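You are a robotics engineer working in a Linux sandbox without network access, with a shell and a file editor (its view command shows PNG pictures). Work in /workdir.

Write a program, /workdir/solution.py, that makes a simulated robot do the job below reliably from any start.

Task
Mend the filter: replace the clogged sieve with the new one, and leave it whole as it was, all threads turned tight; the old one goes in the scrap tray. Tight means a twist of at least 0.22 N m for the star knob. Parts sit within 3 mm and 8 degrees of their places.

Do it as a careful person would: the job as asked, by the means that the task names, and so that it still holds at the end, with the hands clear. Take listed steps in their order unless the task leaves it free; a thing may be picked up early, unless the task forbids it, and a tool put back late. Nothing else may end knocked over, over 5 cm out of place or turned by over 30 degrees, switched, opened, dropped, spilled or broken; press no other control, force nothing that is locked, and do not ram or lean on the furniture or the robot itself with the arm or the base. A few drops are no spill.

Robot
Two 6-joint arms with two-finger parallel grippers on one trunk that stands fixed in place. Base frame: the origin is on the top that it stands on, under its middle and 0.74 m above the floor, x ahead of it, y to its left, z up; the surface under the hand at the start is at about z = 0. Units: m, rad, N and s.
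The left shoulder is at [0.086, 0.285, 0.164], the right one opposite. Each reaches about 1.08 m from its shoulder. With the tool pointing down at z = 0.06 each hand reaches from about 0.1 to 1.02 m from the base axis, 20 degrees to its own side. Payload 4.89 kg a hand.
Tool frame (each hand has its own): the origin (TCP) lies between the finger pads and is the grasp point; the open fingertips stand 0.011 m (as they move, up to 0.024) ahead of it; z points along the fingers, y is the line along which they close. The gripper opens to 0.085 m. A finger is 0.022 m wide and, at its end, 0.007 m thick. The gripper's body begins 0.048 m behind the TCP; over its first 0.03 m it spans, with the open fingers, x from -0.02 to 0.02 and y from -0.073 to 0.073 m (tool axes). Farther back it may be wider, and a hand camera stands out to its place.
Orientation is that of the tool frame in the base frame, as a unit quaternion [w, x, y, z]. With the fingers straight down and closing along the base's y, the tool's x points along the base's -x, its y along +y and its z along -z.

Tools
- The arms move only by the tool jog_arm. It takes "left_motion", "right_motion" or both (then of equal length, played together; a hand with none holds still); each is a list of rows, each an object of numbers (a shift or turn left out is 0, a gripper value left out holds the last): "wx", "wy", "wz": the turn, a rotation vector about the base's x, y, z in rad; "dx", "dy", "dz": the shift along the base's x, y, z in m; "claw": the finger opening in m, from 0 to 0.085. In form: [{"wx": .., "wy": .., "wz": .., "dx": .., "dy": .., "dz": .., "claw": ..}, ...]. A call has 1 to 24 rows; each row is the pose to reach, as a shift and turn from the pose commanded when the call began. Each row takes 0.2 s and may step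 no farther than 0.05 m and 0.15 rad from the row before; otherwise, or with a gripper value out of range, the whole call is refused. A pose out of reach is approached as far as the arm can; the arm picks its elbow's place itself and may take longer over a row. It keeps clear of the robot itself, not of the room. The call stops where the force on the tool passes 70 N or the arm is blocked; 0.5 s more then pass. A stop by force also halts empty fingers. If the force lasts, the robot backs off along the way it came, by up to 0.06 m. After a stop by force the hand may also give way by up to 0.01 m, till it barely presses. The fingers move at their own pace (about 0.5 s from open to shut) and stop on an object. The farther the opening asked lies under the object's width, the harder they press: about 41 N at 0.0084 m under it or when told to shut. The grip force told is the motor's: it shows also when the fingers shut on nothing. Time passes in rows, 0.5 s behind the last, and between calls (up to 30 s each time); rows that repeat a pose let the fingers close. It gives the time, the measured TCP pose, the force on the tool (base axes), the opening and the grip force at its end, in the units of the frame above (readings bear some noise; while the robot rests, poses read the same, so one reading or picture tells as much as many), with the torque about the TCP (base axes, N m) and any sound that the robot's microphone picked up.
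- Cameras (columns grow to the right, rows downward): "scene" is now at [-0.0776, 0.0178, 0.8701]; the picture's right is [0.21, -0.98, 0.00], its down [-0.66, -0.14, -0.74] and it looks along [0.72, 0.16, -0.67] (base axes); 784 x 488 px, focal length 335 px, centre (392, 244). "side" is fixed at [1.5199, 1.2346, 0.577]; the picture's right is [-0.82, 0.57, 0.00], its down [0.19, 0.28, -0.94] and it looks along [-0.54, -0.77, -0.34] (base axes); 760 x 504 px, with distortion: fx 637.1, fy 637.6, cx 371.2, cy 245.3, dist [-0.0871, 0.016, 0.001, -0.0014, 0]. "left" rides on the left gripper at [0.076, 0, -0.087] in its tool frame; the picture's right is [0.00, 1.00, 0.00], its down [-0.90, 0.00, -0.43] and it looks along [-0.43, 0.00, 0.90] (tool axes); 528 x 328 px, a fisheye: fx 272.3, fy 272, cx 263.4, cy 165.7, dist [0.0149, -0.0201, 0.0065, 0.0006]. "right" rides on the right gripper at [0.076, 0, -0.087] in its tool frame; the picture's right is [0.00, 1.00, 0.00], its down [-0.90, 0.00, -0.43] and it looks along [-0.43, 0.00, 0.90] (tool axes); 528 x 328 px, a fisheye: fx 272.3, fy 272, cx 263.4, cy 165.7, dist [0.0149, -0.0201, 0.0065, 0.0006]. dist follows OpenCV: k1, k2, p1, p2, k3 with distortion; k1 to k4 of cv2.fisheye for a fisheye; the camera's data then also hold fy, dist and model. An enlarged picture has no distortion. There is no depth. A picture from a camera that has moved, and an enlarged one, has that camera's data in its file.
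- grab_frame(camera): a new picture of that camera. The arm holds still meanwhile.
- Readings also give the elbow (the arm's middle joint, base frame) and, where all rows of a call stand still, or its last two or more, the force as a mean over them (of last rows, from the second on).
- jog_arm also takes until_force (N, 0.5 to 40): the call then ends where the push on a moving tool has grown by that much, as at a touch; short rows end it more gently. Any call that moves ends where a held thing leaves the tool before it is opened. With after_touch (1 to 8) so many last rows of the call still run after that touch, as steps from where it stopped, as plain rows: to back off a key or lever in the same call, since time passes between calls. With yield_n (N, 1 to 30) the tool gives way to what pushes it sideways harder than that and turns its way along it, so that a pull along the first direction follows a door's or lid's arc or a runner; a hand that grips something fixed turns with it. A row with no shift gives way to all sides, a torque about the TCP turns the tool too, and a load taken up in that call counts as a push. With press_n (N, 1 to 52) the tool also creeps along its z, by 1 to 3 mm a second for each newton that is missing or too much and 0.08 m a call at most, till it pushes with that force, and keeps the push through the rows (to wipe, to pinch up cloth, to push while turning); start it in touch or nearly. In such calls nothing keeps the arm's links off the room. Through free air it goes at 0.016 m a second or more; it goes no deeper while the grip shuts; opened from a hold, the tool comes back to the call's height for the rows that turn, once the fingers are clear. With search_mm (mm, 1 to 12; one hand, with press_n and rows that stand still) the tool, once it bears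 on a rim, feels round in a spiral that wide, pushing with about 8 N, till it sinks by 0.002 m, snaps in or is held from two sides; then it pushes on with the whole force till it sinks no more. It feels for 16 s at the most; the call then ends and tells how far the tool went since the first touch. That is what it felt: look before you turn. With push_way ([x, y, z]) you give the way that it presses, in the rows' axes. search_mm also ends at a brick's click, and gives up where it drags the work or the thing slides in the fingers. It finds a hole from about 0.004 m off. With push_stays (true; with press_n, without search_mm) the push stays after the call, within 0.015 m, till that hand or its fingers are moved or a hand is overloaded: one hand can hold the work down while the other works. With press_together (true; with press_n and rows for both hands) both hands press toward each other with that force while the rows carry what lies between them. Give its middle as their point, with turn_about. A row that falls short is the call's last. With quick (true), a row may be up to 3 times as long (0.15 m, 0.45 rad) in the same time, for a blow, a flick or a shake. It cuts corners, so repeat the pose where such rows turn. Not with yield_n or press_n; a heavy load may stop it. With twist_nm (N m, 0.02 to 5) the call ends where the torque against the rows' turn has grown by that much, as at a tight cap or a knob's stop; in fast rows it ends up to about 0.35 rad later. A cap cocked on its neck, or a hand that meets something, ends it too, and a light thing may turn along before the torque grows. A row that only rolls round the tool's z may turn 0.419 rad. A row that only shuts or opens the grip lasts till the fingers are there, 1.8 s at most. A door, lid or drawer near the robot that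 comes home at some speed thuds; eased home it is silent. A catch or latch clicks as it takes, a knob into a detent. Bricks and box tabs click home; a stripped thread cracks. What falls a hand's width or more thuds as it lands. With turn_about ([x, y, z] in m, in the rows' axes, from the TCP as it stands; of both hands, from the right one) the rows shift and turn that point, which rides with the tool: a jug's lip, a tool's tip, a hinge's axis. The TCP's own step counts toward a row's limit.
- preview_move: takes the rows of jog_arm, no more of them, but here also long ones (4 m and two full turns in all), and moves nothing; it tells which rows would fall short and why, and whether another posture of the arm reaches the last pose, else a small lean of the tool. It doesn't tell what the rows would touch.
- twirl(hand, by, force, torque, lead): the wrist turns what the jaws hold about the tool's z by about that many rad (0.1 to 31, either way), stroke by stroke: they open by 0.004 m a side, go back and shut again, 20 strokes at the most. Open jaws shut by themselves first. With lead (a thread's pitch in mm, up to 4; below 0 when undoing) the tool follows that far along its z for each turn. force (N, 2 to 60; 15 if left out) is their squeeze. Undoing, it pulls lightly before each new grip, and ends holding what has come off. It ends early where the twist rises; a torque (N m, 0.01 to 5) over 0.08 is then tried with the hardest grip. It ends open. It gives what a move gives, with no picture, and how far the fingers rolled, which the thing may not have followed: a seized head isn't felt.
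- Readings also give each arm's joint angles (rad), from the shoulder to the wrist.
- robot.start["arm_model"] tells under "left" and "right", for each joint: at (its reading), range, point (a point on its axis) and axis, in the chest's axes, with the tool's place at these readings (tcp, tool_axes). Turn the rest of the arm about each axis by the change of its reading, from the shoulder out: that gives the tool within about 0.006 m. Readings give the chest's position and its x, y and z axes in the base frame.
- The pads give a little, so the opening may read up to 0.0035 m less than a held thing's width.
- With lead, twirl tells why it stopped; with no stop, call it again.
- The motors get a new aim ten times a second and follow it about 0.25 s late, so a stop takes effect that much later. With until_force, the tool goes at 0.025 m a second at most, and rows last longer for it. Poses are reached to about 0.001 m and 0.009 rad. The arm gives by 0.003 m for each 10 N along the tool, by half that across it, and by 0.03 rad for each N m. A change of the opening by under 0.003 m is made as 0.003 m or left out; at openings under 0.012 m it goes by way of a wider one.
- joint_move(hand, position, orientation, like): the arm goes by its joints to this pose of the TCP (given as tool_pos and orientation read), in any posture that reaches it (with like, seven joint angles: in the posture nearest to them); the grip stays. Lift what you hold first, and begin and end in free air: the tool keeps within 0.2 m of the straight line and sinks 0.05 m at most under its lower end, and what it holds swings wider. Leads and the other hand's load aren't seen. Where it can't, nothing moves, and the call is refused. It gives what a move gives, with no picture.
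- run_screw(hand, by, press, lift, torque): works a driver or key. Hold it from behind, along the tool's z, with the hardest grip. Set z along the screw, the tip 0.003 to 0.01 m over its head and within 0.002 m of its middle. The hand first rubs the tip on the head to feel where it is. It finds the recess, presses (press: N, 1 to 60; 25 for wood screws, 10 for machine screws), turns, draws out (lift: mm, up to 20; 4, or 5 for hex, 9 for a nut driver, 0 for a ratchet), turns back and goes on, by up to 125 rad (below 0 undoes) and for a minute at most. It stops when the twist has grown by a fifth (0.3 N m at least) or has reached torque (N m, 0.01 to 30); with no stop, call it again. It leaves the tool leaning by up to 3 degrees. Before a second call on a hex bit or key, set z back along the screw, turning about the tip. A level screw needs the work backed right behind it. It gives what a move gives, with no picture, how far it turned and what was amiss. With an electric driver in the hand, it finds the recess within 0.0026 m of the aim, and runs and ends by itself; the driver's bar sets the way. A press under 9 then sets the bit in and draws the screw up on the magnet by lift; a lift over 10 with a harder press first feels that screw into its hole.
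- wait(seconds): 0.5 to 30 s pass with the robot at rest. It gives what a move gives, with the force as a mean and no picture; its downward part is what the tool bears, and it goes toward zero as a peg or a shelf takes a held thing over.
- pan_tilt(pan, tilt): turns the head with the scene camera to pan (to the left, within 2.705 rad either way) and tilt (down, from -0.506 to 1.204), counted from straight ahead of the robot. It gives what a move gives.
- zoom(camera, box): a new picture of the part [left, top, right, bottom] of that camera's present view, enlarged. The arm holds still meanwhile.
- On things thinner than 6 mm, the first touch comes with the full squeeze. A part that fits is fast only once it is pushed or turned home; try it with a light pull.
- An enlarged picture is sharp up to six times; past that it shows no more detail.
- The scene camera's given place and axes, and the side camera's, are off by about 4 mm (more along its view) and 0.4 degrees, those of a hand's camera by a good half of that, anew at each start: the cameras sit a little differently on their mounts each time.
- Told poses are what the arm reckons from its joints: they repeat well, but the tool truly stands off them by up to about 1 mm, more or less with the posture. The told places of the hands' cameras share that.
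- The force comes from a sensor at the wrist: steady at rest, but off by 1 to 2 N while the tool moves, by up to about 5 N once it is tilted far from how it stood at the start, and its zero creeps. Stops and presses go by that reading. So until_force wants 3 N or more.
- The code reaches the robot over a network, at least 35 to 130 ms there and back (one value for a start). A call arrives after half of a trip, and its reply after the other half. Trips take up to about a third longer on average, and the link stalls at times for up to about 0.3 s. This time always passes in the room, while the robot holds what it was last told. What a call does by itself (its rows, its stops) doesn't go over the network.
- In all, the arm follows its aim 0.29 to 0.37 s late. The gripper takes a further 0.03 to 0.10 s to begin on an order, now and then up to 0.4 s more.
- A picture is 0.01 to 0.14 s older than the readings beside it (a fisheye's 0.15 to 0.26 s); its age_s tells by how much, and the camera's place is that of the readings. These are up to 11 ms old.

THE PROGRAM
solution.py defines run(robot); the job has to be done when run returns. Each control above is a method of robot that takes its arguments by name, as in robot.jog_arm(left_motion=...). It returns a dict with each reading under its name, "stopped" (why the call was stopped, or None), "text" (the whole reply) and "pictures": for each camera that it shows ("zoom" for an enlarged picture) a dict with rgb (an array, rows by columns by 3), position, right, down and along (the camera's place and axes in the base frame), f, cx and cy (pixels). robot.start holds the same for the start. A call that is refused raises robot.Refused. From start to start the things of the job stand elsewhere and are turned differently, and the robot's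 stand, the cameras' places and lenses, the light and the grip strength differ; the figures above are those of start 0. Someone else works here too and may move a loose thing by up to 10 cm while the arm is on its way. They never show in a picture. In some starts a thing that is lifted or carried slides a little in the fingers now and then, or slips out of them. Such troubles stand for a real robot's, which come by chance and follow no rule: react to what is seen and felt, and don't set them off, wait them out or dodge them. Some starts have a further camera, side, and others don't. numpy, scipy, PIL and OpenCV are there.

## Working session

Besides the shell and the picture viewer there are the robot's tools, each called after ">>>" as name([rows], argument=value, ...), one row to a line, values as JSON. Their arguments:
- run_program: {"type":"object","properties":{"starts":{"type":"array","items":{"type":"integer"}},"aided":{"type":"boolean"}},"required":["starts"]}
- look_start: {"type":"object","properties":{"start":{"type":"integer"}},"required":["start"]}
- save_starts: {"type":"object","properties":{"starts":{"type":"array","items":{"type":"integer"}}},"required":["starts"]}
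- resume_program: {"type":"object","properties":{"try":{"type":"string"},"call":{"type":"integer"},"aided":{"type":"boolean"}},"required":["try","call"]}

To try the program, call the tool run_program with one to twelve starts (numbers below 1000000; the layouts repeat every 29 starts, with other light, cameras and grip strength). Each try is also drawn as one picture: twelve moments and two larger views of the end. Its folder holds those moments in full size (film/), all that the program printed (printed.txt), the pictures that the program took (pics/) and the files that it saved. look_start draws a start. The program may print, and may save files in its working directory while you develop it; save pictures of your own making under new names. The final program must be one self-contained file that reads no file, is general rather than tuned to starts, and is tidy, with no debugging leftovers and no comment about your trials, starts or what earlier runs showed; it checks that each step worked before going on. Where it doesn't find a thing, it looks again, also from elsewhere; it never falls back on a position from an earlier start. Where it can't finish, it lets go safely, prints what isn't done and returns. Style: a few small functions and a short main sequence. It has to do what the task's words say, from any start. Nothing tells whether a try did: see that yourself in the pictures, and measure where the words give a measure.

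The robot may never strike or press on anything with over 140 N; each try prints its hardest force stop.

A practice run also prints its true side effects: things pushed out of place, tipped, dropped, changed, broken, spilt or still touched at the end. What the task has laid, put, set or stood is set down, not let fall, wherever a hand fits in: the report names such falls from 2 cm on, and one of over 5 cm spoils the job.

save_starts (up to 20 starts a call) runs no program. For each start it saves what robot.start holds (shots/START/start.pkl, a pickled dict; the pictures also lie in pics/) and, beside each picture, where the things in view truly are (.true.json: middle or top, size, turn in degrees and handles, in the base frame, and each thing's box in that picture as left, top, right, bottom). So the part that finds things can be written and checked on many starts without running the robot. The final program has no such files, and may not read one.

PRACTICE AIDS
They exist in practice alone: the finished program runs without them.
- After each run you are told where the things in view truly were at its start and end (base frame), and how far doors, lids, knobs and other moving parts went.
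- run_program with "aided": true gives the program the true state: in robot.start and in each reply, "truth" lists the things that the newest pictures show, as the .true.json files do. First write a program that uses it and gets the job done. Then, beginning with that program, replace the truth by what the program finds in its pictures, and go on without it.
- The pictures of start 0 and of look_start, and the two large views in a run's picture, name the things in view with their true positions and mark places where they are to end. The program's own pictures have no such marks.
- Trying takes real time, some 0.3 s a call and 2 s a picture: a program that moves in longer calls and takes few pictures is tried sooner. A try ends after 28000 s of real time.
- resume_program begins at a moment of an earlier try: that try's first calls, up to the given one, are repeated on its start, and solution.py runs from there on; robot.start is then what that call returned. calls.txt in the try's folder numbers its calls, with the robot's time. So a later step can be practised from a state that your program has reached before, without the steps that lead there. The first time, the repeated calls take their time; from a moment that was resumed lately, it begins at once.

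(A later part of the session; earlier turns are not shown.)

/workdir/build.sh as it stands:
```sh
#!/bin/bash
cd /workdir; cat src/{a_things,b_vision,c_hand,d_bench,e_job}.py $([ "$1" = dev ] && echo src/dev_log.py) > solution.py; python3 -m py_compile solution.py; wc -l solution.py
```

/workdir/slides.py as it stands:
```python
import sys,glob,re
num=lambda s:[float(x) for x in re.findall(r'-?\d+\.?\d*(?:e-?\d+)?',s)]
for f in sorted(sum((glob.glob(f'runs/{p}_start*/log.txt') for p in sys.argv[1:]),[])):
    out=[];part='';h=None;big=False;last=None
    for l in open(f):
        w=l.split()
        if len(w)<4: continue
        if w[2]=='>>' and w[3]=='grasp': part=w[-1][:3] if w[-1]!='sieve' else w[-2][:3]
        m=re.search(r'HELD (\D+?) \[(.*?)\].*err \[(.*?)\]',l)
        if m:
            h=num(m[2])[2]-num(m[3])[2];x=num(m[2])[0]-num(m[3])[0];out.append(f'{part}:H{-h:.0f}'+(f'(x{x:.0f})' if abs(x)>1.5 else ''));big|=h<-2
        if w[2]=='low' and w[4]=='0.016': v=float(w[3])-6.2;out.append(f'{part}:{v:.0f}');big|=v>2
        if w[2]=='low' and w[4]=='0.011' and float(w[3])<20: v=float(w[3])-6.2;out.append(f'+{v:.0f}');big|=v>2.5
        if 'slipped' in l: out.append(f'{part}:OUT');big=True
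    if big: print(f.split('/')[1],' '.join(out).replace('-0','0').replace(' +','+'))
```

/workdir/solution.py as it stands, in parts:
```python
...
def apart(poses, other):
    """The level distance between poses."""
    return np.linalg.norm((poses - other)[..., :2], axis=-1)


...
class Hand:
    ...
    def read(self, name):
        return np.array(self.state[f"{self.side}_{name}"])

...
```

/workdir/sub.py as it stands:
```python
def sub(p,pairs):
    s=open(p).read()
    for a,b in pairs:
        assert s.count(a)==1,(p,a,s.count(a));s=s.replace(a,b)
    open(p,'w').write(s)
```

```bash
cd /workdir && grep -B3 "SETBACK the part slipped" runs/022_start977/log.txt | cut -c1-140; grep -h -B1 "slipped" runs/014_start78/log.txt | cut -c1-140; python3 slides.py 022; grep -h leant runs/022*/log.txt | head -3 | cut -c1-200; echo; grep -E "LOC (suction|filter lid|star knob) \[ ?0.85|SEARCH|SETB" runs/022_start422/log.txt | awk '{print $1,$3,$4,$5,$6,$7,$8}' | tr '\n' '|' | cut -c1-1500; echo; grep -B4 -A3 "SETBACK" runs/022_start422/log.txt | cut -c1-150;  grep -B3 -A9 "SETBACK" runs/022_start311/log.txt | grep -v ">> "| cut -c1-150
```

```text
31 49 low 1.2 0.0
32 50 jog r 1 [0.9151 0.0046 0.0612] [-0.006 -0.301  0.001] [0.3, -0.1, -1.0] 0.0 0.018  
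33 52 jog r 3 [0.9148 0.0047 0.1104] [-0.004 -0.301  0.003] [0.0, -0.2, -1.8] -0.02 0.0 row 3 (right hand): the held thing left the tool 
33 52 SETBACK the part slipped out of the fingers
--
51 88 jog r 2 [ 0.8693 -0.0311  0.1126] [ 0.204 -0.295  0.004] [0.2, 0.1, -1.1] -0.02 0.018  
52 90 jog r 3 [ 0.7948 -0.0546  0.1331] [ 0.214 -0.3   -0.006] [0.3, -0.1, -1.4] -0.01 0.018  
53 91 jog r 4 [ 0.6787 -0.0667  0.1103] [ 0.001 -0.299  0.008] [0.3, 0.0, -1.3] -0.02 0.0 row 4 (right hand): the held thing left the tool 
53 91 SETBACK the part slipped out of the fingers
35 64 jog r 12 [ 0.5888 -0.0315  0.1317] [-0.35  -0.301  0.002] [-1.3, -0.2, -1.1] 0.08 0.0 row 10 (right hand): the held thing left the too
35 64 SETBACK the part slipped out of the fingers
022_start137 new:-1 kno:0 lid:1 baf:1 str:0 clo:0 new:H0+0 str:H1+0 baf:H1+11+0 lid:H0+0 kno:H0+-2
022_start142 new:0 kno:1 lid:0 baf:2 str:0 clo:0 new:H0+0 str:H1+3 baf:H0+0 lid:H1+0 kno:H0+-1
022_start200 new:0 kno:0 lid:0 baf:1 str:0 clo:0 new:H-1+4 str:H0+2 baf:H0+0 lid:H3+0 kno:H1+-2
022_start533 new:0 kno:0 lid:0 baf:1 str:1 clo:0 new:H-2+-1 str:H0+0 baf:H1+4 lid:H0+-1 kno:H0+-1
022_start644 kno:0 lid:0 baf:0 str:0 clo:0 new:H0(x2)+-1 str:H0(x3)+-1 baf:H0(x2)+-1 lid:H0(x2)+7 kno:H0+-3
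022_start755 new:0 kno:0 lid:0 baf:1 str:0 clo:0 new:H0+0 str:H5+0 baf:H1+0 lid:H0+0 kno:H0+0
022_start866 new:0 kno:0 lid:0 baf:0 str:0 clo:-1 new:H0+1 str:H1+0 baf:H1+0 lid:H8+1 kno:H0+-1
022_start977 new:OUT new:OUT kno:0 lid:0 baf:1 str:1 clo:0 new:H-1+1 str:H0+1 baf:H1+1 lid:H0+4 kno:H0+-1

24 LOC star knob [0.8596 0.211 0.1175|36 LOC star knob [0.8594 0.211 0.1224|45 LOC star knob [0.859 0.2109 0.1249|54 LOC star knob [0.8585 0.211 0.1274|70 LOC filter lid [0.8592 0.2108 0.0787|142 SETBACK the fingers missed the new|206 SEARCH l 1 [0.8591 0.2113 0.1141]|240 LOC filter lid [0.8597 0.2113 0.0784|244 SEARCH l 1 [0.8565 0.2102 0.1538]|250 LOC star knob [ 0.8554 0.2089|259 LOC star knob [ 0.8547 0.209|268 LOC star knob [ 0.8542 0.2093|277 LOC star knob [ 0.8532 0.2096|

140 419 jog l 4 [0.8236 0.0399 0.1006] [2.094 0.348 0.003] [0.0, -0.2, 0.7] 0.01 0.0329  
141 422 jog l 9 [0.8242 0.0401 0.0607] [ 2.09   0.348 -0.005] [0.3, -0.5, 1.0] 0.02 0.0329  
141 422 low 0.4 0.0
142 423 jog l 1 [0.8242 0.0401 0.0606] [ 2.09   0.348 -0.005] [0.4, -0.5, 0.9] 0.02 0.0  
142 423 SETBACK the fingers missed the new sieve
142 423 >> recover
143 424 jog r 1 [ 0.4505 -0.4497  0.4495] [0.    0.    0.002] [0.0, 0.3, 0.2] 0.0 0.012  
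144 425 jog l 1 [0.8242 0.0401 0.0606] [ 2.09   0.348 -0.005] [0.1, -0.5, 1.1] 0.03 0.012  
195 524 jog l 7 [0.7293 0.4014 0.0686] [2.796 0.    0.   ] [-0.4, 0.9, 0.8] 0.01 0.0328  
196 526 jog l 8 [0.7291 0.4025 0.0401] [2.794 0.    0.   ] [0.1, 0.7, 1.4] -0.01 0.0328 row 8 (left hand): TOUCH 
196 526 low 11.1 0.0
196 526 SETBACK the hand met something above the splash baffle
197 530 jog l 19 [0.7287 0.4024 0.2299] [ 2.794  0.002 -0.   ] [-0.5, 1.0, -0.7] -0.02 0.0328  
198 532 jog l 3 [0.6717 0.4225 0.1577] [ 2.786 -0.003 -0.004] [0.3, 0.4, 0.3] 0.0 0.0328  
199 532 jog l 1 [0.6719 0.4222 0.1578] [ 2.786 -0.005 -0.003] [0.3, 0.6, 0.2] 0.0 0.0328  
200 532 LOC splash baffle [ 0.7384  0.4321 -0.0005  2.7925  0.    ] [0.76, 0.71, 0.71] moved 32 err [-0.6  1.1 -0.5] tilt 0
```

```bash
cd /workdir && ./build.sh && wc -l solution.py && sed -n 1,380p solution.py
```

```text
744 solution.py
744 solution.py
"""Replaces the clogged sieve of the suction filter and puts the filter together again.

A pose is [x, y, z, yaw, lean] in the base frame: a lean about the own y axis, then a yaw.
A thing's origin is the middle of its foot. A hand's is its TCP, with z up along the wrist
and the fingers closing along y.
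"""
from collections import namedtuple
from dataclasses import dataclass

import cv2
import numpy as np
from scipy.spatial.transform import Rotation


class Setback(Exception):
    """A step did not work."""


def require(condition, complaint):
    if not condition:
        raise Setback(complaint)


def axes(poses):
    """The rotation matrices of poses."""
    return Rotation.from_euler("ZY", np.asarray(poses)[..., 3:] * [1, -1]).as_matrix()


def placed(points, poses):
    """Where a body's points lie when it stands at each of the poses."""
    return poses[:, None, :3] + points @ axes(poses).transpose(0, 2, 1)


def grid(*values):
    """All combinations of the values, one to a row."""
    return np.stack(np.meshgrid(*values, indexing="ij"), -1).reshape(-1, len(values))


def up(height):
    return np.array([0, 0, height, 0, 0.0])


def apart(poses, other):
    """The level distance between poses."""
    return np.linalg.norm((poses - other)[..., :2], axis=-1)


# ---------------------------------------------------------------- the things

# Pairs of points on both sides of a thing's edges, and the step in log colour between them.
Shape = namedtuple("Shape", "inner outer tint")


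def ring(radius, z, count=60, lobes=0.0):
    angle = np.arange(count) * 2 * np.pi / count
    radius = radius + lobes * np.cos(6 * angle)
    return np.c_[radius * np.cos(angle), radius * np.sin(angle), np.full(count, z)]


def disc(radius):
    return np.vstack([ring(radius, 0, 12), ring(radius / 2, 0, 6)])


def blob(inner, outer, tint):
    """A round patch of colour, from an inner and an outer (radius, z)."""
    return Shape(ring(*inner, 20), ring(*outer, 20), np.array(tint))


def rims(*circles, lobes=0.0):
    """The sharp edges of a thing, each as (radius, z)."""
    inner, outer = (np.vstack([ring(r + side, z, lobes=lobes) for r, z in circles]) for side in (-0.0005, 0.0005))
    return Shape(inner, outer, None)


def border(corners, inward, tint):
    """Straight edges along the corners; inward is each corner's step toward the inside."""
    share = np.linspace(0.08, 0.92, 12)[:, None, None]
    sides = (corners + inward, corners - inward)
    return Shape(*((c[:-1] + share * np.diff(c, axis=0)).reshape(-1, 3) for c in sides), np.array(tint))


def printed(sheet, drawings):
    """Adds to an upright sheet's edges the dark drawings on it, each at a (y, z)."""
    dark = np.repeat([(0, y, z) for y, z in drawings], 4, 0)
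    light = dark + np.tile(SQUARE[:4, ::-1] * 0.02, (len(drawings), 1))
    return Shape(np.vstack([sheet.inner, light]), np.vstack([sheet.outer, dark]), sheet.tint)


@dataclass(eq=False)
class Thing:
    """An upright box with rounded corners, and how it looks and is handled."""

    name: str
    radius: float
    height: float
    rough: Shape = None         # its colour, to find it
    fine: Shape = None          # its edges, to measure it
    held: Shape = None          # its edges between the fingers, where they differ
    half: tuple = (0, 0)        # half the straight lengths of its sides
    turn: float = 0.0           # half the turn after which it looks the same; 0 if it is round
    seat: float = 0.0           # the height of its foot in the filter
    width: float = 0.018        # of its grip
    grip: float = 0.009         # the TCP's height over its top
    leans: tuple = (0, -0.35)   # of the hand; a lean takes the palm past the stud


SQUARE = np.array([[-1, -1, 0], [1, -1, 0], [1, 1, 0], [-1, 1, 0], [-1, -1, 0]])
HOLE = 0.0046
SIEVE = dict(fine=rims((0.0332, 0.036), (0.0298, 0.0365), (0.0091, 0.052), (HOLE, 0.052)), seat=0.014, grip=0.006, leans=(-0.35,))

KNOB = Thing("star knob", 0.0205, 0.021, blob((0.012, 0.021), (0.027, 0.012), (-0.6, -0.65, -0.65)),
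             rims((0.0175, 0.020), lobes=0.0024), rims((0.0177, np.repeat([0.0215, 0.011, 0.011, 0.0215], 15)), lobes=0.0024),
             turn=np.pi / 6, seat=0.120, width=0.0357, grip=0.005, leans=(0,))
LID = Thing("filter lid", 0.049, 0.042, blob((0.011, 0.042), (0.023, 0.03), (0.45, 0.3, 0.3)),
            rims((0.049, 0.028), (0.015, 0.042), (HOLE, 0.042)), seat=0.078, width=0.030)
BAFFLE = Thing("splash baffle", 0.030, 0.018, blob((0.025, 0.003), (0.036, 0), (-0.5, 0, -0.4)),
               rims((0.0302, 0.0025), (0.009, 0.018), (HOLE, 0.018)), seat=0.084, grip=0.011)
STRAINER = Thing("coarse strainer", 0.039, 0.018, blob((0.036, 0.003), (0.045, 0), (-0.6, -0.3, 0.1)),
                 rims((0.039, 0.003), (0.009, 0.018), (HOLE, 0.018)), seat=0.066)
NEW_SIEVE = Thing("new sieve", 0.033, 0.052, blob((0.027, 0.025), (0.044, 0.018), (-0.1, -0.3, -1.2)), **SIEVE)
OLD_SIEVE = Thing("clogged sieve", 0.033, 0.052, blob((0.027, 0.025), (0.044, 0.018), (-0.7, -0.9, -1.2)), **SIEVE)
FILTER = Thing("suction filter", 0.05, 0.136, blob((0.043, 0.085), (0.05, 0.085), (0.5, 0.45, 0.4)),
               rims((0.0453, 0.085), (0.0409, 0.085)))
BASE = Thing("filter's base", 0.095, 0.05)
STAND = Thing("leaflet's stand", 0.005, 0.04, half=(0.08, 0.2))
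TRAY = Thing("scrap tray", 0.01, 0.028, blob((0.048, 0.015), (0.098, 0.01), (0, -1, -1)),
             border(SQUARE * [0.0635, 0.0585, 0] + [0, 0, 0.027], SQUARE * -0.002, (0, -0.9, -0.9)),
             half=(0.057, 0.052), turn=np.pi / 2)
LEAFLET = Thing("leaflet", 0.012, 0.316, half=(0, 0.21), rough=printed(
    border(SQUARE[:, ::-1] * [0, 0.21, 0.153] + [0, 0, 0.153], SQUARE[:, ::-1] * -0.005, (0.25, 0.25, 0.23)),
    [(-0.141, 0.166), (-0.046, 0.211), (-0.011, 0.261), (0.054, 0.22), (0.089, 0.261), (0.154, 0.206),
     (0.189, 0.263), (-0.046, 0.083), (-0.011, 0.132), (0.054, 0.056), (0.118, 0.077), (0.191, 0.077)]))


# ---------------------------------------------------------------- seeing

class View:
    """A picture in which the colours at points of the room can be looked up."""

    def __init__(self, picture, origin):
        self.picture, self.origin = picture, origin
        self.axes = np.array([picture["right"], picture["down"], picture["along"]])
        self.image = np.log(cv2.GaussianBlur(np.float32(picture["rgb"]), (0, 0), 0.7) + 20)

    def colours(self, points):
        """Log colours at an array of points; nan outside the picture."""
        lens = self.picture
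        x, y, z = np.moveaxis(np.float32((points - self.origin) @ self.axes.T), -1, 0)
        if lens.get("model") == "fisheye":
            aside = np.hypot(x, y) + 1e-9
            angle = np.arctan2(aside, z)
            scale = angle * np.polyval([*lens["dist"][::-1], 1], angle ** 2) / aside
        else:
            scale = 1 / np.maximum(z, 1e-3)
        column = np.float32(lens["cx"] + lens["f"] * scale * x)
        row = np.float32(lens["cy"] + lens.get("fy", lens["f"]) * scale * y)
        return cv2.remap(self.image, column, row, cv2.INTER_LINEAR, borderValue=(np.nan,) * 3)


def likeness(views, shape, poses):
    """How well the best two views show the shape at each pose; 1 is the most."""
    scores = []
    for some in np.array_split(poses, len(poses) // 2000 + 1):
        inner, outer = placed(shape.inner, some), placed(shape.outer, some)
        steps = np.nan_to_num([view.colours(inner) - view.colours(outer) for view in views])
        size = np.einsum("...i,...i", steps, steps)
        if shape.tint is None:
            score = 1 - 0.15 / (np.sqrt(size) + 0.15)
        else:
            score = np.maximum(2 * steps @ shape.tint / (size + shape.tint @ shape.tint), 0) ** 2
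        scores.append(np.sort(score.mean(2), 0)[-2:].mean(0))
    return np.concatenate(scores)


def blur(shape):
    """How far a shape may be off and still be seen."""
    return 0.7 * np.linalg.norm(shape.inner[0] - shape.outer[0])


def match(views, shape, guess, aside, rise=0.0, turn=0.0):
    """The best pose of the shape within these reaches of the guess, and its score."""
    step = blur(shape) * np.array([1, 1, 2, 1 / shape.outer[:, 1].max(), 1])
    counts = np.ceil([aside, aside, rise, turn, 0] / step)
    for _ in range(4):
        poses = guess + step * grid(*(np.arange(-n, n + 1) for n in counts))
        scores = likeness(views, shape, poses)
        guess, step, counts = poses[scores.argmax()], step / 2, np.minimum(counts, 1) * 2
    return guess, scores.max()


def locate(view, thing, guess):
    """The pose at which a close picture shows a thing, near the guess or farther off; None if at none."""
    for reach in (0.025, 0.12):
        pose, colour = match([view], thing.rough, guess, reach)
        pose, _ = match([view], thing.fine, pose, blur(thing.rough) + 0.002, 0, thing.turn)
        pose, edges = match([view], thing.fine, pose, 0.003, 0.007, min(thing.turn, 0.02))
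        if colour > 0.3 and edges > 0.55:
            return pose
    return None


def bare(views, feet, radius):
    """Whether the pictures show nothing but the bench round each of the places."""
    colours = np.array([view.colours(placed(disc(radius), feet)) for view in views])
    steps = colours - np.nanmedian(colours, axis=(1, 2), keepdims=True)
    oddness = np.ptp(steps, axis=-1) + 0.15 * np.abs(steps.mean(-1))
    return np.fmin.reduce(oddness).max(1) < 0.15


# ---------------------------------------------------------------- the arms

DOWN = np.diag([-1.0, 1, -1])
ZOOM_BOX = [128, 0, 400, 272]
# Balls round the gripper, its camera and its wrist: x, y, z in the hand's frame, radius.
GRIPPER = np.array([[0, 0, z, 0.042] for z in np.arange(0.10, 0.27, 0.032)]
                   + [[-0.076, 0, 0.087, 0.028], [-0.045, 0, 0.1, 0.025], [0.045, 0, 0.105, 0.028], [0, 0, 0.06, 0.03]]
                   + [[0, s * y, z, r] for s in (-1, 1) for y, z, r in ((0.045, 0.05, 0.024), (0.035, 0.02, 0.02), (0.022, -0.008, 0.014))])


class Hand:
    """One arm with its gripper and camera."""

    def __init__(self, robot, side):
        self.robot, self.side, self.state = robot, side, robot.start
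        self.sign = 1 if side == "left" else -1
        self.shoulder = np.array([0.06, 0.42 * self.sign, 0.164])
        self.mount = np.array([-0.076, 0, 0.087])   # the camera's place
        self.load, self.lean = None, 0.0            # the part held, and the lean at which it hangs upright

    def read(self, name):
        return np.array(self.state[f"{self.side}_{name}"])

    @property
    def frame(self):
        return Rotation.from_quat(np.roll(self.read("orientation"), -1)).as_matrix() @ DOWN

    @property
    def pose(self):
        frame, joints = self.frame, self.read("joint angles")
        yaw = np.arctan2(-frame[0, 1], frame[1, 1])
        yaw += 2 * np.pi * np.round((self.sign * (joints[6] - joints[0]) - yaw) / (2 * np.pi))
        return np.array([*self.read("tool_pos"), yaw, np.arcsin(frame[2, 0])])

    def body(self, poses):
        """Centres and radii of balls round the arm at each pose, and its slack to the joints' limits."""
        frames = axes(poses)
        wrist = poses[:, :3] + 0.242 * frames[:, :, 2]
        x, y, _ = (wrist - self.shoulder).T
        heading = np.arctan2(y, x) + self.sign * np.arcsin(0.134 / np.maximum(np.hypot(x, y), 0.14))
        ahead = np.c_[np.cos(heading), np.sin(heading), 0 * x]
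        out = self.sign * np.cross([0, 0, 1], ahead)
        link = self.sign * np.cross(out, frames[:, :, 2])
        link /= np.linalg.norm(link, axis=1, keepdims=True)
        knuckle = wrist - 0.1 * link
        far, high = np.sum((knuckle - self.shoulder) * ahead, 1), knuckle[:, 2] - self.shoulder[2]
        span = np.hypot(far, high)
        rise = np.arctan2(high, far) + np.arccos(np.minimum((span ** 2 + 0.425 ** 2 - 0.392 ** 2) / (0.85 * span), 1))
        elbow = self.shoulder + 0.425 * (np.cos(rise)[:, None] * ahead + np.outer(np.sin(rise), [0, 0, 1]))
        limbs = [(self.shoulder - 0.138 * out, elbow - 0.138 * out, 0.078, 10), (elbow - 0.147 * out, elbow, 0.075, 5),
                 (elbow, knuckle + 0.127 * out, 0.04, 16), (knuckle + 0.147 * out, knuckle, 0.045, 5),
                 (knuckle - 0.02 * link, wrist, 0.042, 5)]
        centres = [np.linspace(a, b, count, axis=1) for a, b, _, count in limbs] + [placed(GRIPPER[:, :3], poses)]
        radii = [np.full(count, radius) for *_, radius, count in limbs] + [GRIPPER[:, 3]]
        slack = np.minimum(2 * (0.815 - span), 0.1 * (2.95 - np.abs(poses[:, 3] - heading)))
        return np.concatenate(centres, 1), np.concatenate(radii), slack

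    def jog(self, rows, **options):
        """Plays rows of motion; tells why they were stopped, if they were."""
        self.state = self.robot.jog_arm(**{f"{self.side}_motion": rows}, **options)
        require(not self.load or self.holds(self.load), "the part slipped out of the fingers")
        return self.state["stopped"]

    def move(self, goal, step, **options):
        """Goes straight to a pose, by this step for each row."""
        for _ in range(6):
            start = self.pose
            way = goal - start
            count = np.ceil(max(np.linalg.norm(way[:3]) / step, np.linalg.norm(way[3:]) / 0.11, 0.1))
            poses = start + np.outer(np.arange(1, min(count, 24) + 1) / count, way)
            turns = Rotation.from_matrix(axes(poses) @ self.frame.T).as_rotvec()
            rows = np.c_[poses[:, :3] - start[:3], turns].tolist()
            stop = self.jog([dict(zip(("dx", "dy", "dz", "wx", "wy", "wz"), row)) for row in rows], **options)
            if stop or count <= 24:
                break
        return stop

    def go(self, goal, step=0.04):
        """Moves through free air."""
        stop = self.move(goal, step)
        require(not stop and np.linalg.norm(self.pose[:3] - goal[:3]) < 0.01, f"the {self.side} arm fell short")

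    def at_height(self, z):
        return self.pose + up(z - self.pose[2])

    def rise(self, z, step=0.02):
        """Goes straight up to a height, or as far as the arm reaches."""
        if self.pose[2] < z:
            require(not self.move(self.at_height(z), step), f"the {self.side} hand was held down")

    def lower(self, goal, gently=0.0):
        """Feels its way down to a pose, the last stretch gently; tells how far above it the hand stopped."""
        stop = self.pose[2] > goal[2] + gently and self.move(goal + up(gently), 0.005, until_force=4)
        if gently and not stop:
            self.move(self.at_height(goal[2]), 0.0015, until_force=3)
        return self.pose[2] - goal[2]

    def claw(self, gap):
        self.load = None
        self.jog([{"claw": float(gap)}])

    def holds(self, part):
        return -0.003 < self.read("finger_gap") - part.width < 0.005

    def view(self, zoom=True):
        """A picture of the hand's camera, after a moment's rest."""
        self.jog([{}])
        if zoom:
            picture = self.robot.zoom(camera=self.side, box=ZOOM_BOX)["pictures"]["zoom"]
        else:
            picture = self.robot.grab_frame(camera=self.side)["pictures"][self.side]
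        return View(picture, self.pose[:3] + self.frame @ self.mount)


# ---------------------------------------------------------------- finding room

MARGIN = 0.02
YAWS = np.radians(np.arange(-160, 161, 20))
LEANS = np.arange(0, 0.71, 0.1)


def distance(points, thing, pose):
    """From each point to the outside of a thing."""
    local = (points - pose[:3]) @ axes(pose)
    aside = np.linalg.norm(np.maximum(np.abs(local[..., :2]) - thing.half, 0), axis=-1) - thing.radius
    above = local[..., 2] - thing.height
    return np.hypot(np.maximum(aside, 0), np.maximum(above, 0)) + np.minimum(np.maximum(aside, above), 0)


def grips(part, feet, yaws, leans):
    """The hand's poses that hold a part standing at each of the feet by its top."""
    ways = grid(np.arange(len(feet)), yaws, leans)
    poses = np.c_[feet[ways[:, 0].astype(int), :3], ways[:, 1:]] + up(part.height)
    poses[:, :3] += axes(poses)[:, :, 2] * (part.grip + 0.008 * np.abs(poses[:, 4:]))
    return poses


def clearance(hand, poses, things):
    """How much room the arm and its load have at each pose, up to the margin."""
    centres, radii, room = hand.body(poses)
    if hand.load:
        skirt = disc(hand.load.radius) - [0, 0, hand.load.height]
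        centres = np.concatenate([centres, placed(np.array([[0, 0, -hand.load.grip]]), poses) + skirt], 1)
        radii = np.r_[radii, np.zeros(len(skirt))]
    for thing, pose in things.items():
        room = np.minimum(room, (distance(centres, thing, pose) - radii).min(1))
    return np.minimum(room, MARGIN)


def headroom(hand, poses, things):
    """The clearance on the last stretch down to each pose."""
    return np.min([clearance(hand, poses + up(z), things) for z in (0, 0.025, 0.05)], 0)


def handiest(hand, poses, room):
    """Among the poses with the most room, the index of the nearest and most upright."""
    way = poses - hand.pose
    return np.argmax(room - 0.01 * np.linalg.norm(way[:, :3], axis=1) - 0.001 * np.abs(way[:, 3]) - 0.03 * np.abs(poses[:, 4]))


def route(hand, goal, things):
    """The corners of a short and clear way to a pose."""
    start, dice = hand.pose, np.random.default_rng(0)
    share = np.linspace(0, 1, 14)[:, None]

    def rooms(ways):
        poses = ways[:, :-1, None] + share * np.diff(ways, axis=1)[:, :, None]
        return clearance(hand, poses.reshape(-1, 5), things).reshape(len(ways), -1)

    best = np.linspace(start, goal, 4)
    direct = rooms(best[None])[0]
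```

```bash
cd /workdir && sed -n 380,800p solution.py
```

```text
    direct = rooms(best[None])[0]
    enough = min(direct[0], direct[-1]) - 0.002
    if direct.min() > enough:
        return [goal]
    for spread in (0.1, 0.1, 0.05, 0.03, 0.02):
        ways = np.repeat(best[None], 80, 0)
        ways[1:, 1:3] += dice.normal(0, spread, (79, 2, 5)) * [1, 1, 1, 5, 0]
        ways[:, 1:3, 2] = np.maximum(ways[:, 1:3, 2], min(start[2], goal[2]))
        room = rooms(ways)
        length = np.linalg.norm(np.diff(ways, axis=1) * [1, 1, 1, 0.1, 0], axis=2).sum(1)
        best = ways[np.argmin(length + 100 * np.maximum(enough - room.min(1), 0) - 20 * room.mean(1))]
    require(rooms(best[None]).min() > min(enough, -0.008), "there is no clear way for the arm")
    return best[1:]


# ---------------------------------------------------------------- the bench

LOOKOUTS = np.array([[0.55, 0, 0.48, 0, 0], [0.65, 0.25, 0.48, 0, 0], [0.65, 0.52, 0.48, 0, 0]])
RIGHT_REST = np.array([0.45, -0.45, 0.45, 0, 0])
BENCH = grid(np.arange(0.5, 1.1, 0.005), np.arange(-0.25, 0.7, 0.005), [0], [0], [0])
LEAFLET_GUESS = np.array([0.67, 0.22, 0, 0, 0.524])
STUD_TOP = 0.134
OVER_STUD = 0.185


class Bench:
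    """Keeps track of where things are, by looking with the hands' cameras."""

    def __init__(self, robot):
        self.robot, self.left, self.right = robot, Hand(robot, "left"), Hand(robot, "right")
        self.at, self.home = {}, None
        self.stack = [OLD_SIEVE, STRAINER, BAFFLE, LID, KNOB]
        self.overview, self.shift = [], np.array([0.02, 0.03, 0, 0.1, 0])

    def obstacles(self, *ignored):
        """The things that stand on the bench, with their poses."""
        things = {thing: pose for thing, pose in self.at.items() if thing not in ignored}
        if FILTER in things:
            things[BASE] = things[FILTER]
        if LEAFLET in things:
            level = things[LEAFLET] * [1, 1, 1, 1, 0]
            things[STAND] = level - [*axes(level)[:, 0] * 0.11, 0, 0]
        return things

    def gaps(self, feet, *ignored):
        """From each place on the bench to the nearest thing."""
        return np.min([distance(feet[:, :3] * [1, 1, 0] + [0, 0, 0.01], *item) for item in self.obstacles(*ignored).items()], 0)

    def possible(self, feet, thing):
        """Whether a thing can stand at each of the places, as no other does."""
        return self.gaps(feet, thing, OLD_SIEVE) > -0.015

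    def travel(self, hand, goal):
        if np.abs(goal - hand.pose).max() > 0.01:
            for corner in route(hand, goal, self.obstacles()):
                hand.go(corner)

    def scan(self):
        """Takes pictures of the whole bench, from other places than the last time."""
        self.travel(self.right, RIGHT_REST)
        views, self.shift = [], self.shift * -0.8
        for pose in LOOKOUTS:
            self.travel(self.left, pose + self.shift)
            views.append(self.left.view(zoom=False))
        self.overview = views

    def mark(self, thing):
        """What to look for to find a thing, and at which height: the filter is known by its top."""
        if thing is FILTER and LID in self.stack:
            return self.stack[-1], up(self.stack[-1].seat)
        return thing, up(0)

    def spot(self, thing, rank=0):
        """Notes the likeliest place of a thing in the overview, or a less likely one."""
        mark, height = self.mark(thing)
        scores = likeness(self.overview, mark.rough, BENCH + height) * self.possible(BENCH, thing)
        for _ in range(rank):
            scores[apart(BENCH, BENCH[scores.argmax()]) < 0.05] = 0
        self.at[thing] = BENCH[scores.argmax()]

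    def look(self, hand, thing):
        """Brings the camera over a thing and takes a picture, turned so that a held part can go on down the stud."""
        x, y = self.at[thing][:2]
        poses = grid([x], [y], [min(thing.height, 0.1)], YAWS, [hand.lean] if hand.load else LEANS)
        poses[:, :3] += axes(poses) @ [0.06, 0, 0.14]
        room = clearance(hand, poses, self.obstacles())
        if hand.load and thing is FILTER:
            seated = grips(hand.load, np.array([[x, y, hand.load.seat]]), YAWS, [hand.lean])
            room = np.minimum(room, headroom(hand, seated, self.obstacles(FILTER)))
        self.travel(hand, poses[handiest(hand, poses, room)])
        return hand.view()

    def find(self, hand, thing):
        """Looks where a thing is now, all over the bench if need be; gives its mark's pose and the picture."""
        mark, height = self.mark(thing)
        for attempt in range(5):
            view, guess = self.look(hand, thing), self.at[thing]
            pose = locate(view, mark, guess + height)
            if pose is None or not self.possible(pose[None], thing)[0]:
                self.scan()
                self.spot(thing, attempt // 2)
                continue
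            self.at[thing] = pose * [1, 1, 0, 1, 0]
            if apart(pose, guess) < 0.025:
                return pose, view
        raise Setback(f"the {thing.name} is not to be seen")

    def survey(self):
        """Lifts both hands clear and finds the leaflet, the tray, the new sieve and the filter."""
        self.at = {}
        for hand in (self.right, self.left):
            hand.claw(0)
            hand.rise(0.48, 0.04)
        self.scan()
        self.at[LEAFLET], score = match(self.overview, LEAFLET.rough, LEAFLET_GUESS, 0.22, 0, 0.5)
        require(score > 0.3, "the leaflet is not to be seen")
        for thing in (TRAY, NEW_SIEVE, FILTER):
            self.spot(thing)
        self.find(self.left, FILTER)

    def calibrate(self):
        """Corrects the left camera's place by looking at the star knob from two opposite sides."""
        hand, seen, frames = self.left, [], []
        knob = self.at[FILTER] * [1, 1, 0, 0, 0] + up(KNOB.seat)
        for side in (1, -1):
            self.travel(hand, knob + [0, side * 0.06, 0.14, side * np.pi / 2, 0])
            seen.append(locate(hand.view(), KNOB, knob))
            frames.append(hand.frame)
        require(all(pose is not None for pose in seen) and apart(*seen) < 0.02, "the star knob is not to be seen")
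        self.home = np.array([*np.mean(seen, 0)[:2], KNOB.seat, 0, 0])
        hand.mount += np.mean([(self.home - pose)[:3] @ frame for pose, frame in zip(seen, frames)], 0)


# ---------------------------------------------------------------- the job

PARKING = grid(np.arange(0.56, 1.01, 0.012), np.arange(-0.09, 0.58, 0.012), [0], [0], [0])
TRAY_FLOOR = 0.004
THREAD_TOP = 0.1275
PITCH_MM = 1.25
TIGHT = 0.30


class Job(Bench):
    """The steps that move the parts."""

    def best_grip(self, hand, part, foot, leans):
        """The hand's best pose on a part, and the room that it has there."""
        yaws = foot[3] % (np.pi / 3) + np.pi / 3 * np.arange(-3, 3) if part is KNOB else YAWS
        poses = grips(part, foot[None], yaws, leans)
        room = headroom(hand, poses, self.obstacles(FILTER if part in self.stack else part))
        best = handiest(hand, poses, room)
        return poses[best], room[best]

    def grasp(self, hand, part, foot, leans):
        """Comes down on a part from above and shuts the fingers on it."""
        pose, room = self.best_grip(hand, part, foot, leans)
        require(room > (-0.008 if leans is LEANS else -0.002), f"there is no room to take the {part.name}")
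        hand.claw(part.width + 0.015)
        self.travel(hand, pose + up(max(0.04, (OVER_STUD - pose[2]) * (part in self.stack))))
        require(hand.lower(pose) < 0.003, f"the hand met something above the {part.name}")
        hand.claw(0)
        require(hand.holds(part), f"the fingers missed the {part.name}")
        hand.lean = pose[4]

    def release(self, hand, z):
        hand.claw(hand.load.width + 0.012)
        hand.rise(z)

    def pick(self, hand, part, leans):
        """Takes a part from the bench."""
        self.find(hand, part)
        self.grasp(hand, part, self.at[part], leans)
        hand.load = part
        del self.at[part]
        hand.rise(hand.pose[2] + 0.05)

    def set_down(self, hand, feet, merit, things):
        """Stands the held part on the best of these places; a place found taken is avoided from then on."""
        part, yaws = hand.load, YAWS[::2]
        poses = grips(part, feet, yaws, [hand.lean])
        best = handiest(hand, poses, headroom(hand, poses, things) + np.repeat(merit, len(yaws)))
        pose, foot = poses[best], np.array([*feet[best // len(yaws), :2], 0, poses[best, 3], 0])
        self.travel(hand, pose + up(0.05))
        if not 0.001 < hand.lower(pose - up(0.006), 0.016) < 0.02:
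            self.at[Thing("obstacle", 0.01, 0.03)] = foot
            raise Setback(f"the {part.name} found no footing")
        self.at[part] = foot
        self.release(hand, pose[2] + 0.045)

    def parking(self, part, leans):
        """The bare places on the bench, and the room that the left hand has for the part at each."""
        feet = PARKING[bare(self.overview, PARKING, part.radius) & (self.gaps(PARKING) > part.radius + 0.008)]
        require(len(feet), f"there is no place for the {part.name}")
        room = headroom(self.left, grips(part, feet, YAWS[::2], leans), self.obstacles())
        return feet, np.minimum(room.reshape(len(feet), -1).max(1), self.gaps(feet) - part.radius)

    def park(self, hand):
        """Stands the held part near the filter, where the left hand can take it."""
        feet, room = self.parking(hand.load, hand.load.leans)
        self.set_down(hand, feet, 2 * room - 0.02 * apart(feet, self.at[FILTER]), self.obstacles())

    def bring_near(self, part):
        """Moves a part that the left hand cannot take as it has to, with either hand and any lean."""
        if self.best_grip(self.left, part, self.at[part], part.leans)[1] > 0.003:
            return
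        hand = max((self.left, self.right), key=lambda hand: self.best_grip(hand, part, self.at[part], LEANS)[1])
        if hand is self.right:
            self.travel(self.left, LOOKOUTS[-1])
        self.pick(hand, part, LEANS)
        self.park(hand)
        self.travel(self.right, RIGHT_REST)

    def twirl(self, turns, **options):
        """Turns the star knob on the stud, gripping it first unless it is held; tells why it stopped."""
        hand = self.left
        if not hand.load:
            knob, _ = self.find(hand, FILTER)
            if apart(knob, self.home) < 0.003:   # the grip draws the loose filter back to its place
                knob[:2] = self.home[:2]
            self.grasp(hand, KNOB, knob, [0])
        hand.load = None
        hand.state = reply = self.robot.twirl(hand="left", by=2 * np.pi * turns, lead=PITCH_MM * np.sign(turns), **options)
        if not hand.holds(KNOB):
            hand.rise(OVER_STUD)
        return reply["stopped"] or ""

    def take(self, part, leans):
        """Gets a part into the left hand, off the stud or from the bench."""
        hand = self.left
        if part not in self.stack:
            self.bring_near(part)
            self.pick(hand, part, leans)
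            return
        if part is KNOB:
            require(any("come off" in self.twirl(-2) for _ in range(6)), "the star knob does not come off")
        else:
            self.find(hand, FILTER)
            self.grasp(hand, part, self.at[FILTER] + up(part.seat), leans)
        hand.load = part
        hand.rise(STUD_TOP + 0.03 + part.height + part.grip, 0.01)
        self.stack.remove(part)

    def held_foot(self, view):
        """Where the picture shows the foot of the part in the left hand."""
        hand, part = self.left, self.left.load
        guess = hand.pose * [1, 1, 1, 1, 0] - [*hand.frame[:, 2] * (part.grip + 0.004), 0, 0] - up(part.height)
        foot, score = match([view], part.held or part.fine, guess, 0.004, 0.008)
        require(score > 0.48, f"the {part.name} sits askew in the fingers")
        return foot

    def thread_on(self, seat, play):
        """Lowers the held part over the stud till its foot bears at the seat's height, within the play."""
        hand, part = self.left, self.left.load
        _, view = self.find(hand, FILTER)
        pose = hand.pose + (self.at[FILTER] - self.held_foot(view)) * [1, 1, 1, 0, 0]
        self.travel(hand, pose + up(STUD_TOP + 0.025))
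        self.stack.append(part)
        caught = hand.lower(pose + up(THREAD_TOP), 0.012) > 0.003
        for _ in range(4):
            if caught:
                hand.jog([{}], press_n=5, search_mm=3, push_way=[0, 0, -1])
            miss = hand.lower(hand.at_height(pose[2] + seat - 0.005), 0.011) - 0.005
            caught = miss > play
            if not caught:
                break
        require(-0.004 < miss < play, f"the {part.name} did not go down on its seat")

    def set_aside(self, part):
        """Takes a part off the filter and stands it on the bench."""
        if part in self.stack:
            self.take(part, [max(part.leans, key=lambda lean: self.parking(part, [lean])[1].max() - 0.015 * abs(lean))])
            self.park(self.left)
        else:
            self.find(self.left, part)

    def scrap(self):
        """Stands the clogged sieve in the tray and looks whether it is there."""
        hand = self.left
        if OLD_SIEVE in self.stack or not self.in_tray():
            self.take(OLD_SIEVE, OLD_SIEVE.leans)
            tray, _ = self.find(hand, TRAY)
            shifts = grid(np.linspace(-0.016, 0.016, 5), np.linspace(-0.014, 0.014, 5), [TRAY_FLOOR])
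            feet = placed(shifts, self.at[TRAY][None])[0]
            self.set_down(hand, feet, -0.2 * apart(feet[:, :2], tray[:2]), self.obstacles(TRAY))
            require(self.in_tray(), "the clogged sieve is not in the tray")

    def in_tray(self):
        _, view = self.find(self.left, TRAY)
        return match([view], OLD_SIEVE.fine, self.at[TRAY] + up(TRAY_FLOOR), 0.03)[1] > 0.5

    def fit(self, part):
        """Puts a part on its seat in the filter."""
        self.take(part, part.leans)
        self.thread_on(part.seat, 0.012)
        self.release(self.left, OVER_STUD)

    def screw_on(self):
        """Puts the star knob on and turns it till it is tight on the lid."""
        if KNOB not in self.stack:
            self.take(KNOB, KNOB.leans)
            self.thread_on(THREAD_TOP, 0.004)
        require(any("torque" in self.twirl(2, torque=TIGHT) for _ in range(6)), "the star knob does not get tight")
        require(self.find(self.left, FILTER)[0][2] < KNOB.seat + 0.004, "the star knob is not down on the lid")

    def withdraw(self):
        for hand, pose in ((self.right, RIGHT_REST), (self.left, LOOKOUTS[-1])):
            self.travel(hand, pose)

    def recover(self):
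        """After a setback: lifts the hands clear and stands whatever they hold on the bench."""
        for hand in (self.right, self.left):
            part = hand.load
            if part and not hand.holds(part):
                hand.load = None
                if part not in self.stack:
                    self.at[part] = hand.pose * [1, 1, 0, 0, 0]
            if not hand.load and hand.read("grasp_force") > 5:
                hand.claw(min(hand.read("finger_gap") + 0.012, 0.085))
            hand.rise(0.23, 0.01)
            if hand.load:
                self.stack = [other for other in self.stack if other is not part]
                self.park(hand)
            self.travel(self.right, RIGHT_REST)
            if part in self.at:
                self.find(self.left, part)

    def persist(self, step, *parts):
        """Tries a step till it works; gives the last setback if it never does."""
        for attempt in range(6):
            try:
                if attempt:
                    self.recover()
                step(*parts)
                return None
            except (Setback, self.robot.Refused) as setback:
                reason = str(setback)
                print(f"Setback: {reason}.")
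        return reason

    def let_go(self):
        """Leaves nothing in the hands and both of them clear."""
        self.persist(self.recover)
        for hand in (self.right, self.left):
            if hand.load:
                hand.load = None
                hand.lower(hand.at_height(0.02))
                hand.claw(hand.read("finger_gap") + 0.012)
        self.persist(self.withdraw)


def run(robot):
    job = Job(robot)
    steps = [("find the things", job.survey), ("measure the filter", job.calibrate),
             ("bring the new sieve within reach", job.bring_near, NEW_SIEVE),
             *((f"take the {part.name} off", job.set_aside, part) for part in (KNOB, LID, BAFFLE, STRAINER)),
             ("put the clogged sieve in the scrap tray", job.scrap),
             *((f"put the {part.name} in", job.fit, part) for part in (NEW_SIEVE, STRAINER, BAFFLE, LID)),
             ("screw the star knob tight", job.screw_on), ("take the hands clear", job.withdraw)]
    for index, (_, *step) in enumerate(steps):
        reason = job.persist(*step)
        if reason:
            job.let_go()
            print(f"Stopped, as {reason}. Not done: {'; '.join(name for name, *_ in steps[index:])}.")
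            return
    print("The new sieve is in, the filter is shut tight and the clogged sieve is in the scrap tray.")
```

```bash
cd /workdir && python3 - <<'E'
from sub import sub
sub('src/e_job.py',[("""            if apart(knob, self.home) < 0.003:   # the grip draws the loose filter back to its place
                knob[:2] = self.home[:2]
""","""            drift = apart(knob, self.home)
            if drift < 0.01:   # the grip draws the loose filter back toward its place
                knob[:2] += (self.home - knob)[:2] * 0.003 / max(drift, 0.003)
""")])
E
./build.sh && grep -n "drift" solution.py && python3 -c "import ast;ast.parse(open('solution.py').read())" && (timeout 500 python3 mock.py 0 22 2>&1 | tail -5); ./build.sh; grep -n -i "truth\|pickle\|open(" solution.py
```

```text
745 solution.py
597:            drift = apart(knob, self.home)
598:            if drift < 0.01:   # the grip draws the loose filter back toward its place
599:                knob[:2] += (self.home - knob)[:2] * 0.003 / max(drift, 0.003)
0 0.042 0.091 148 189 cpu 16 
22 0.03 0.077 144 201 cpu 15 
745 solution.py
```

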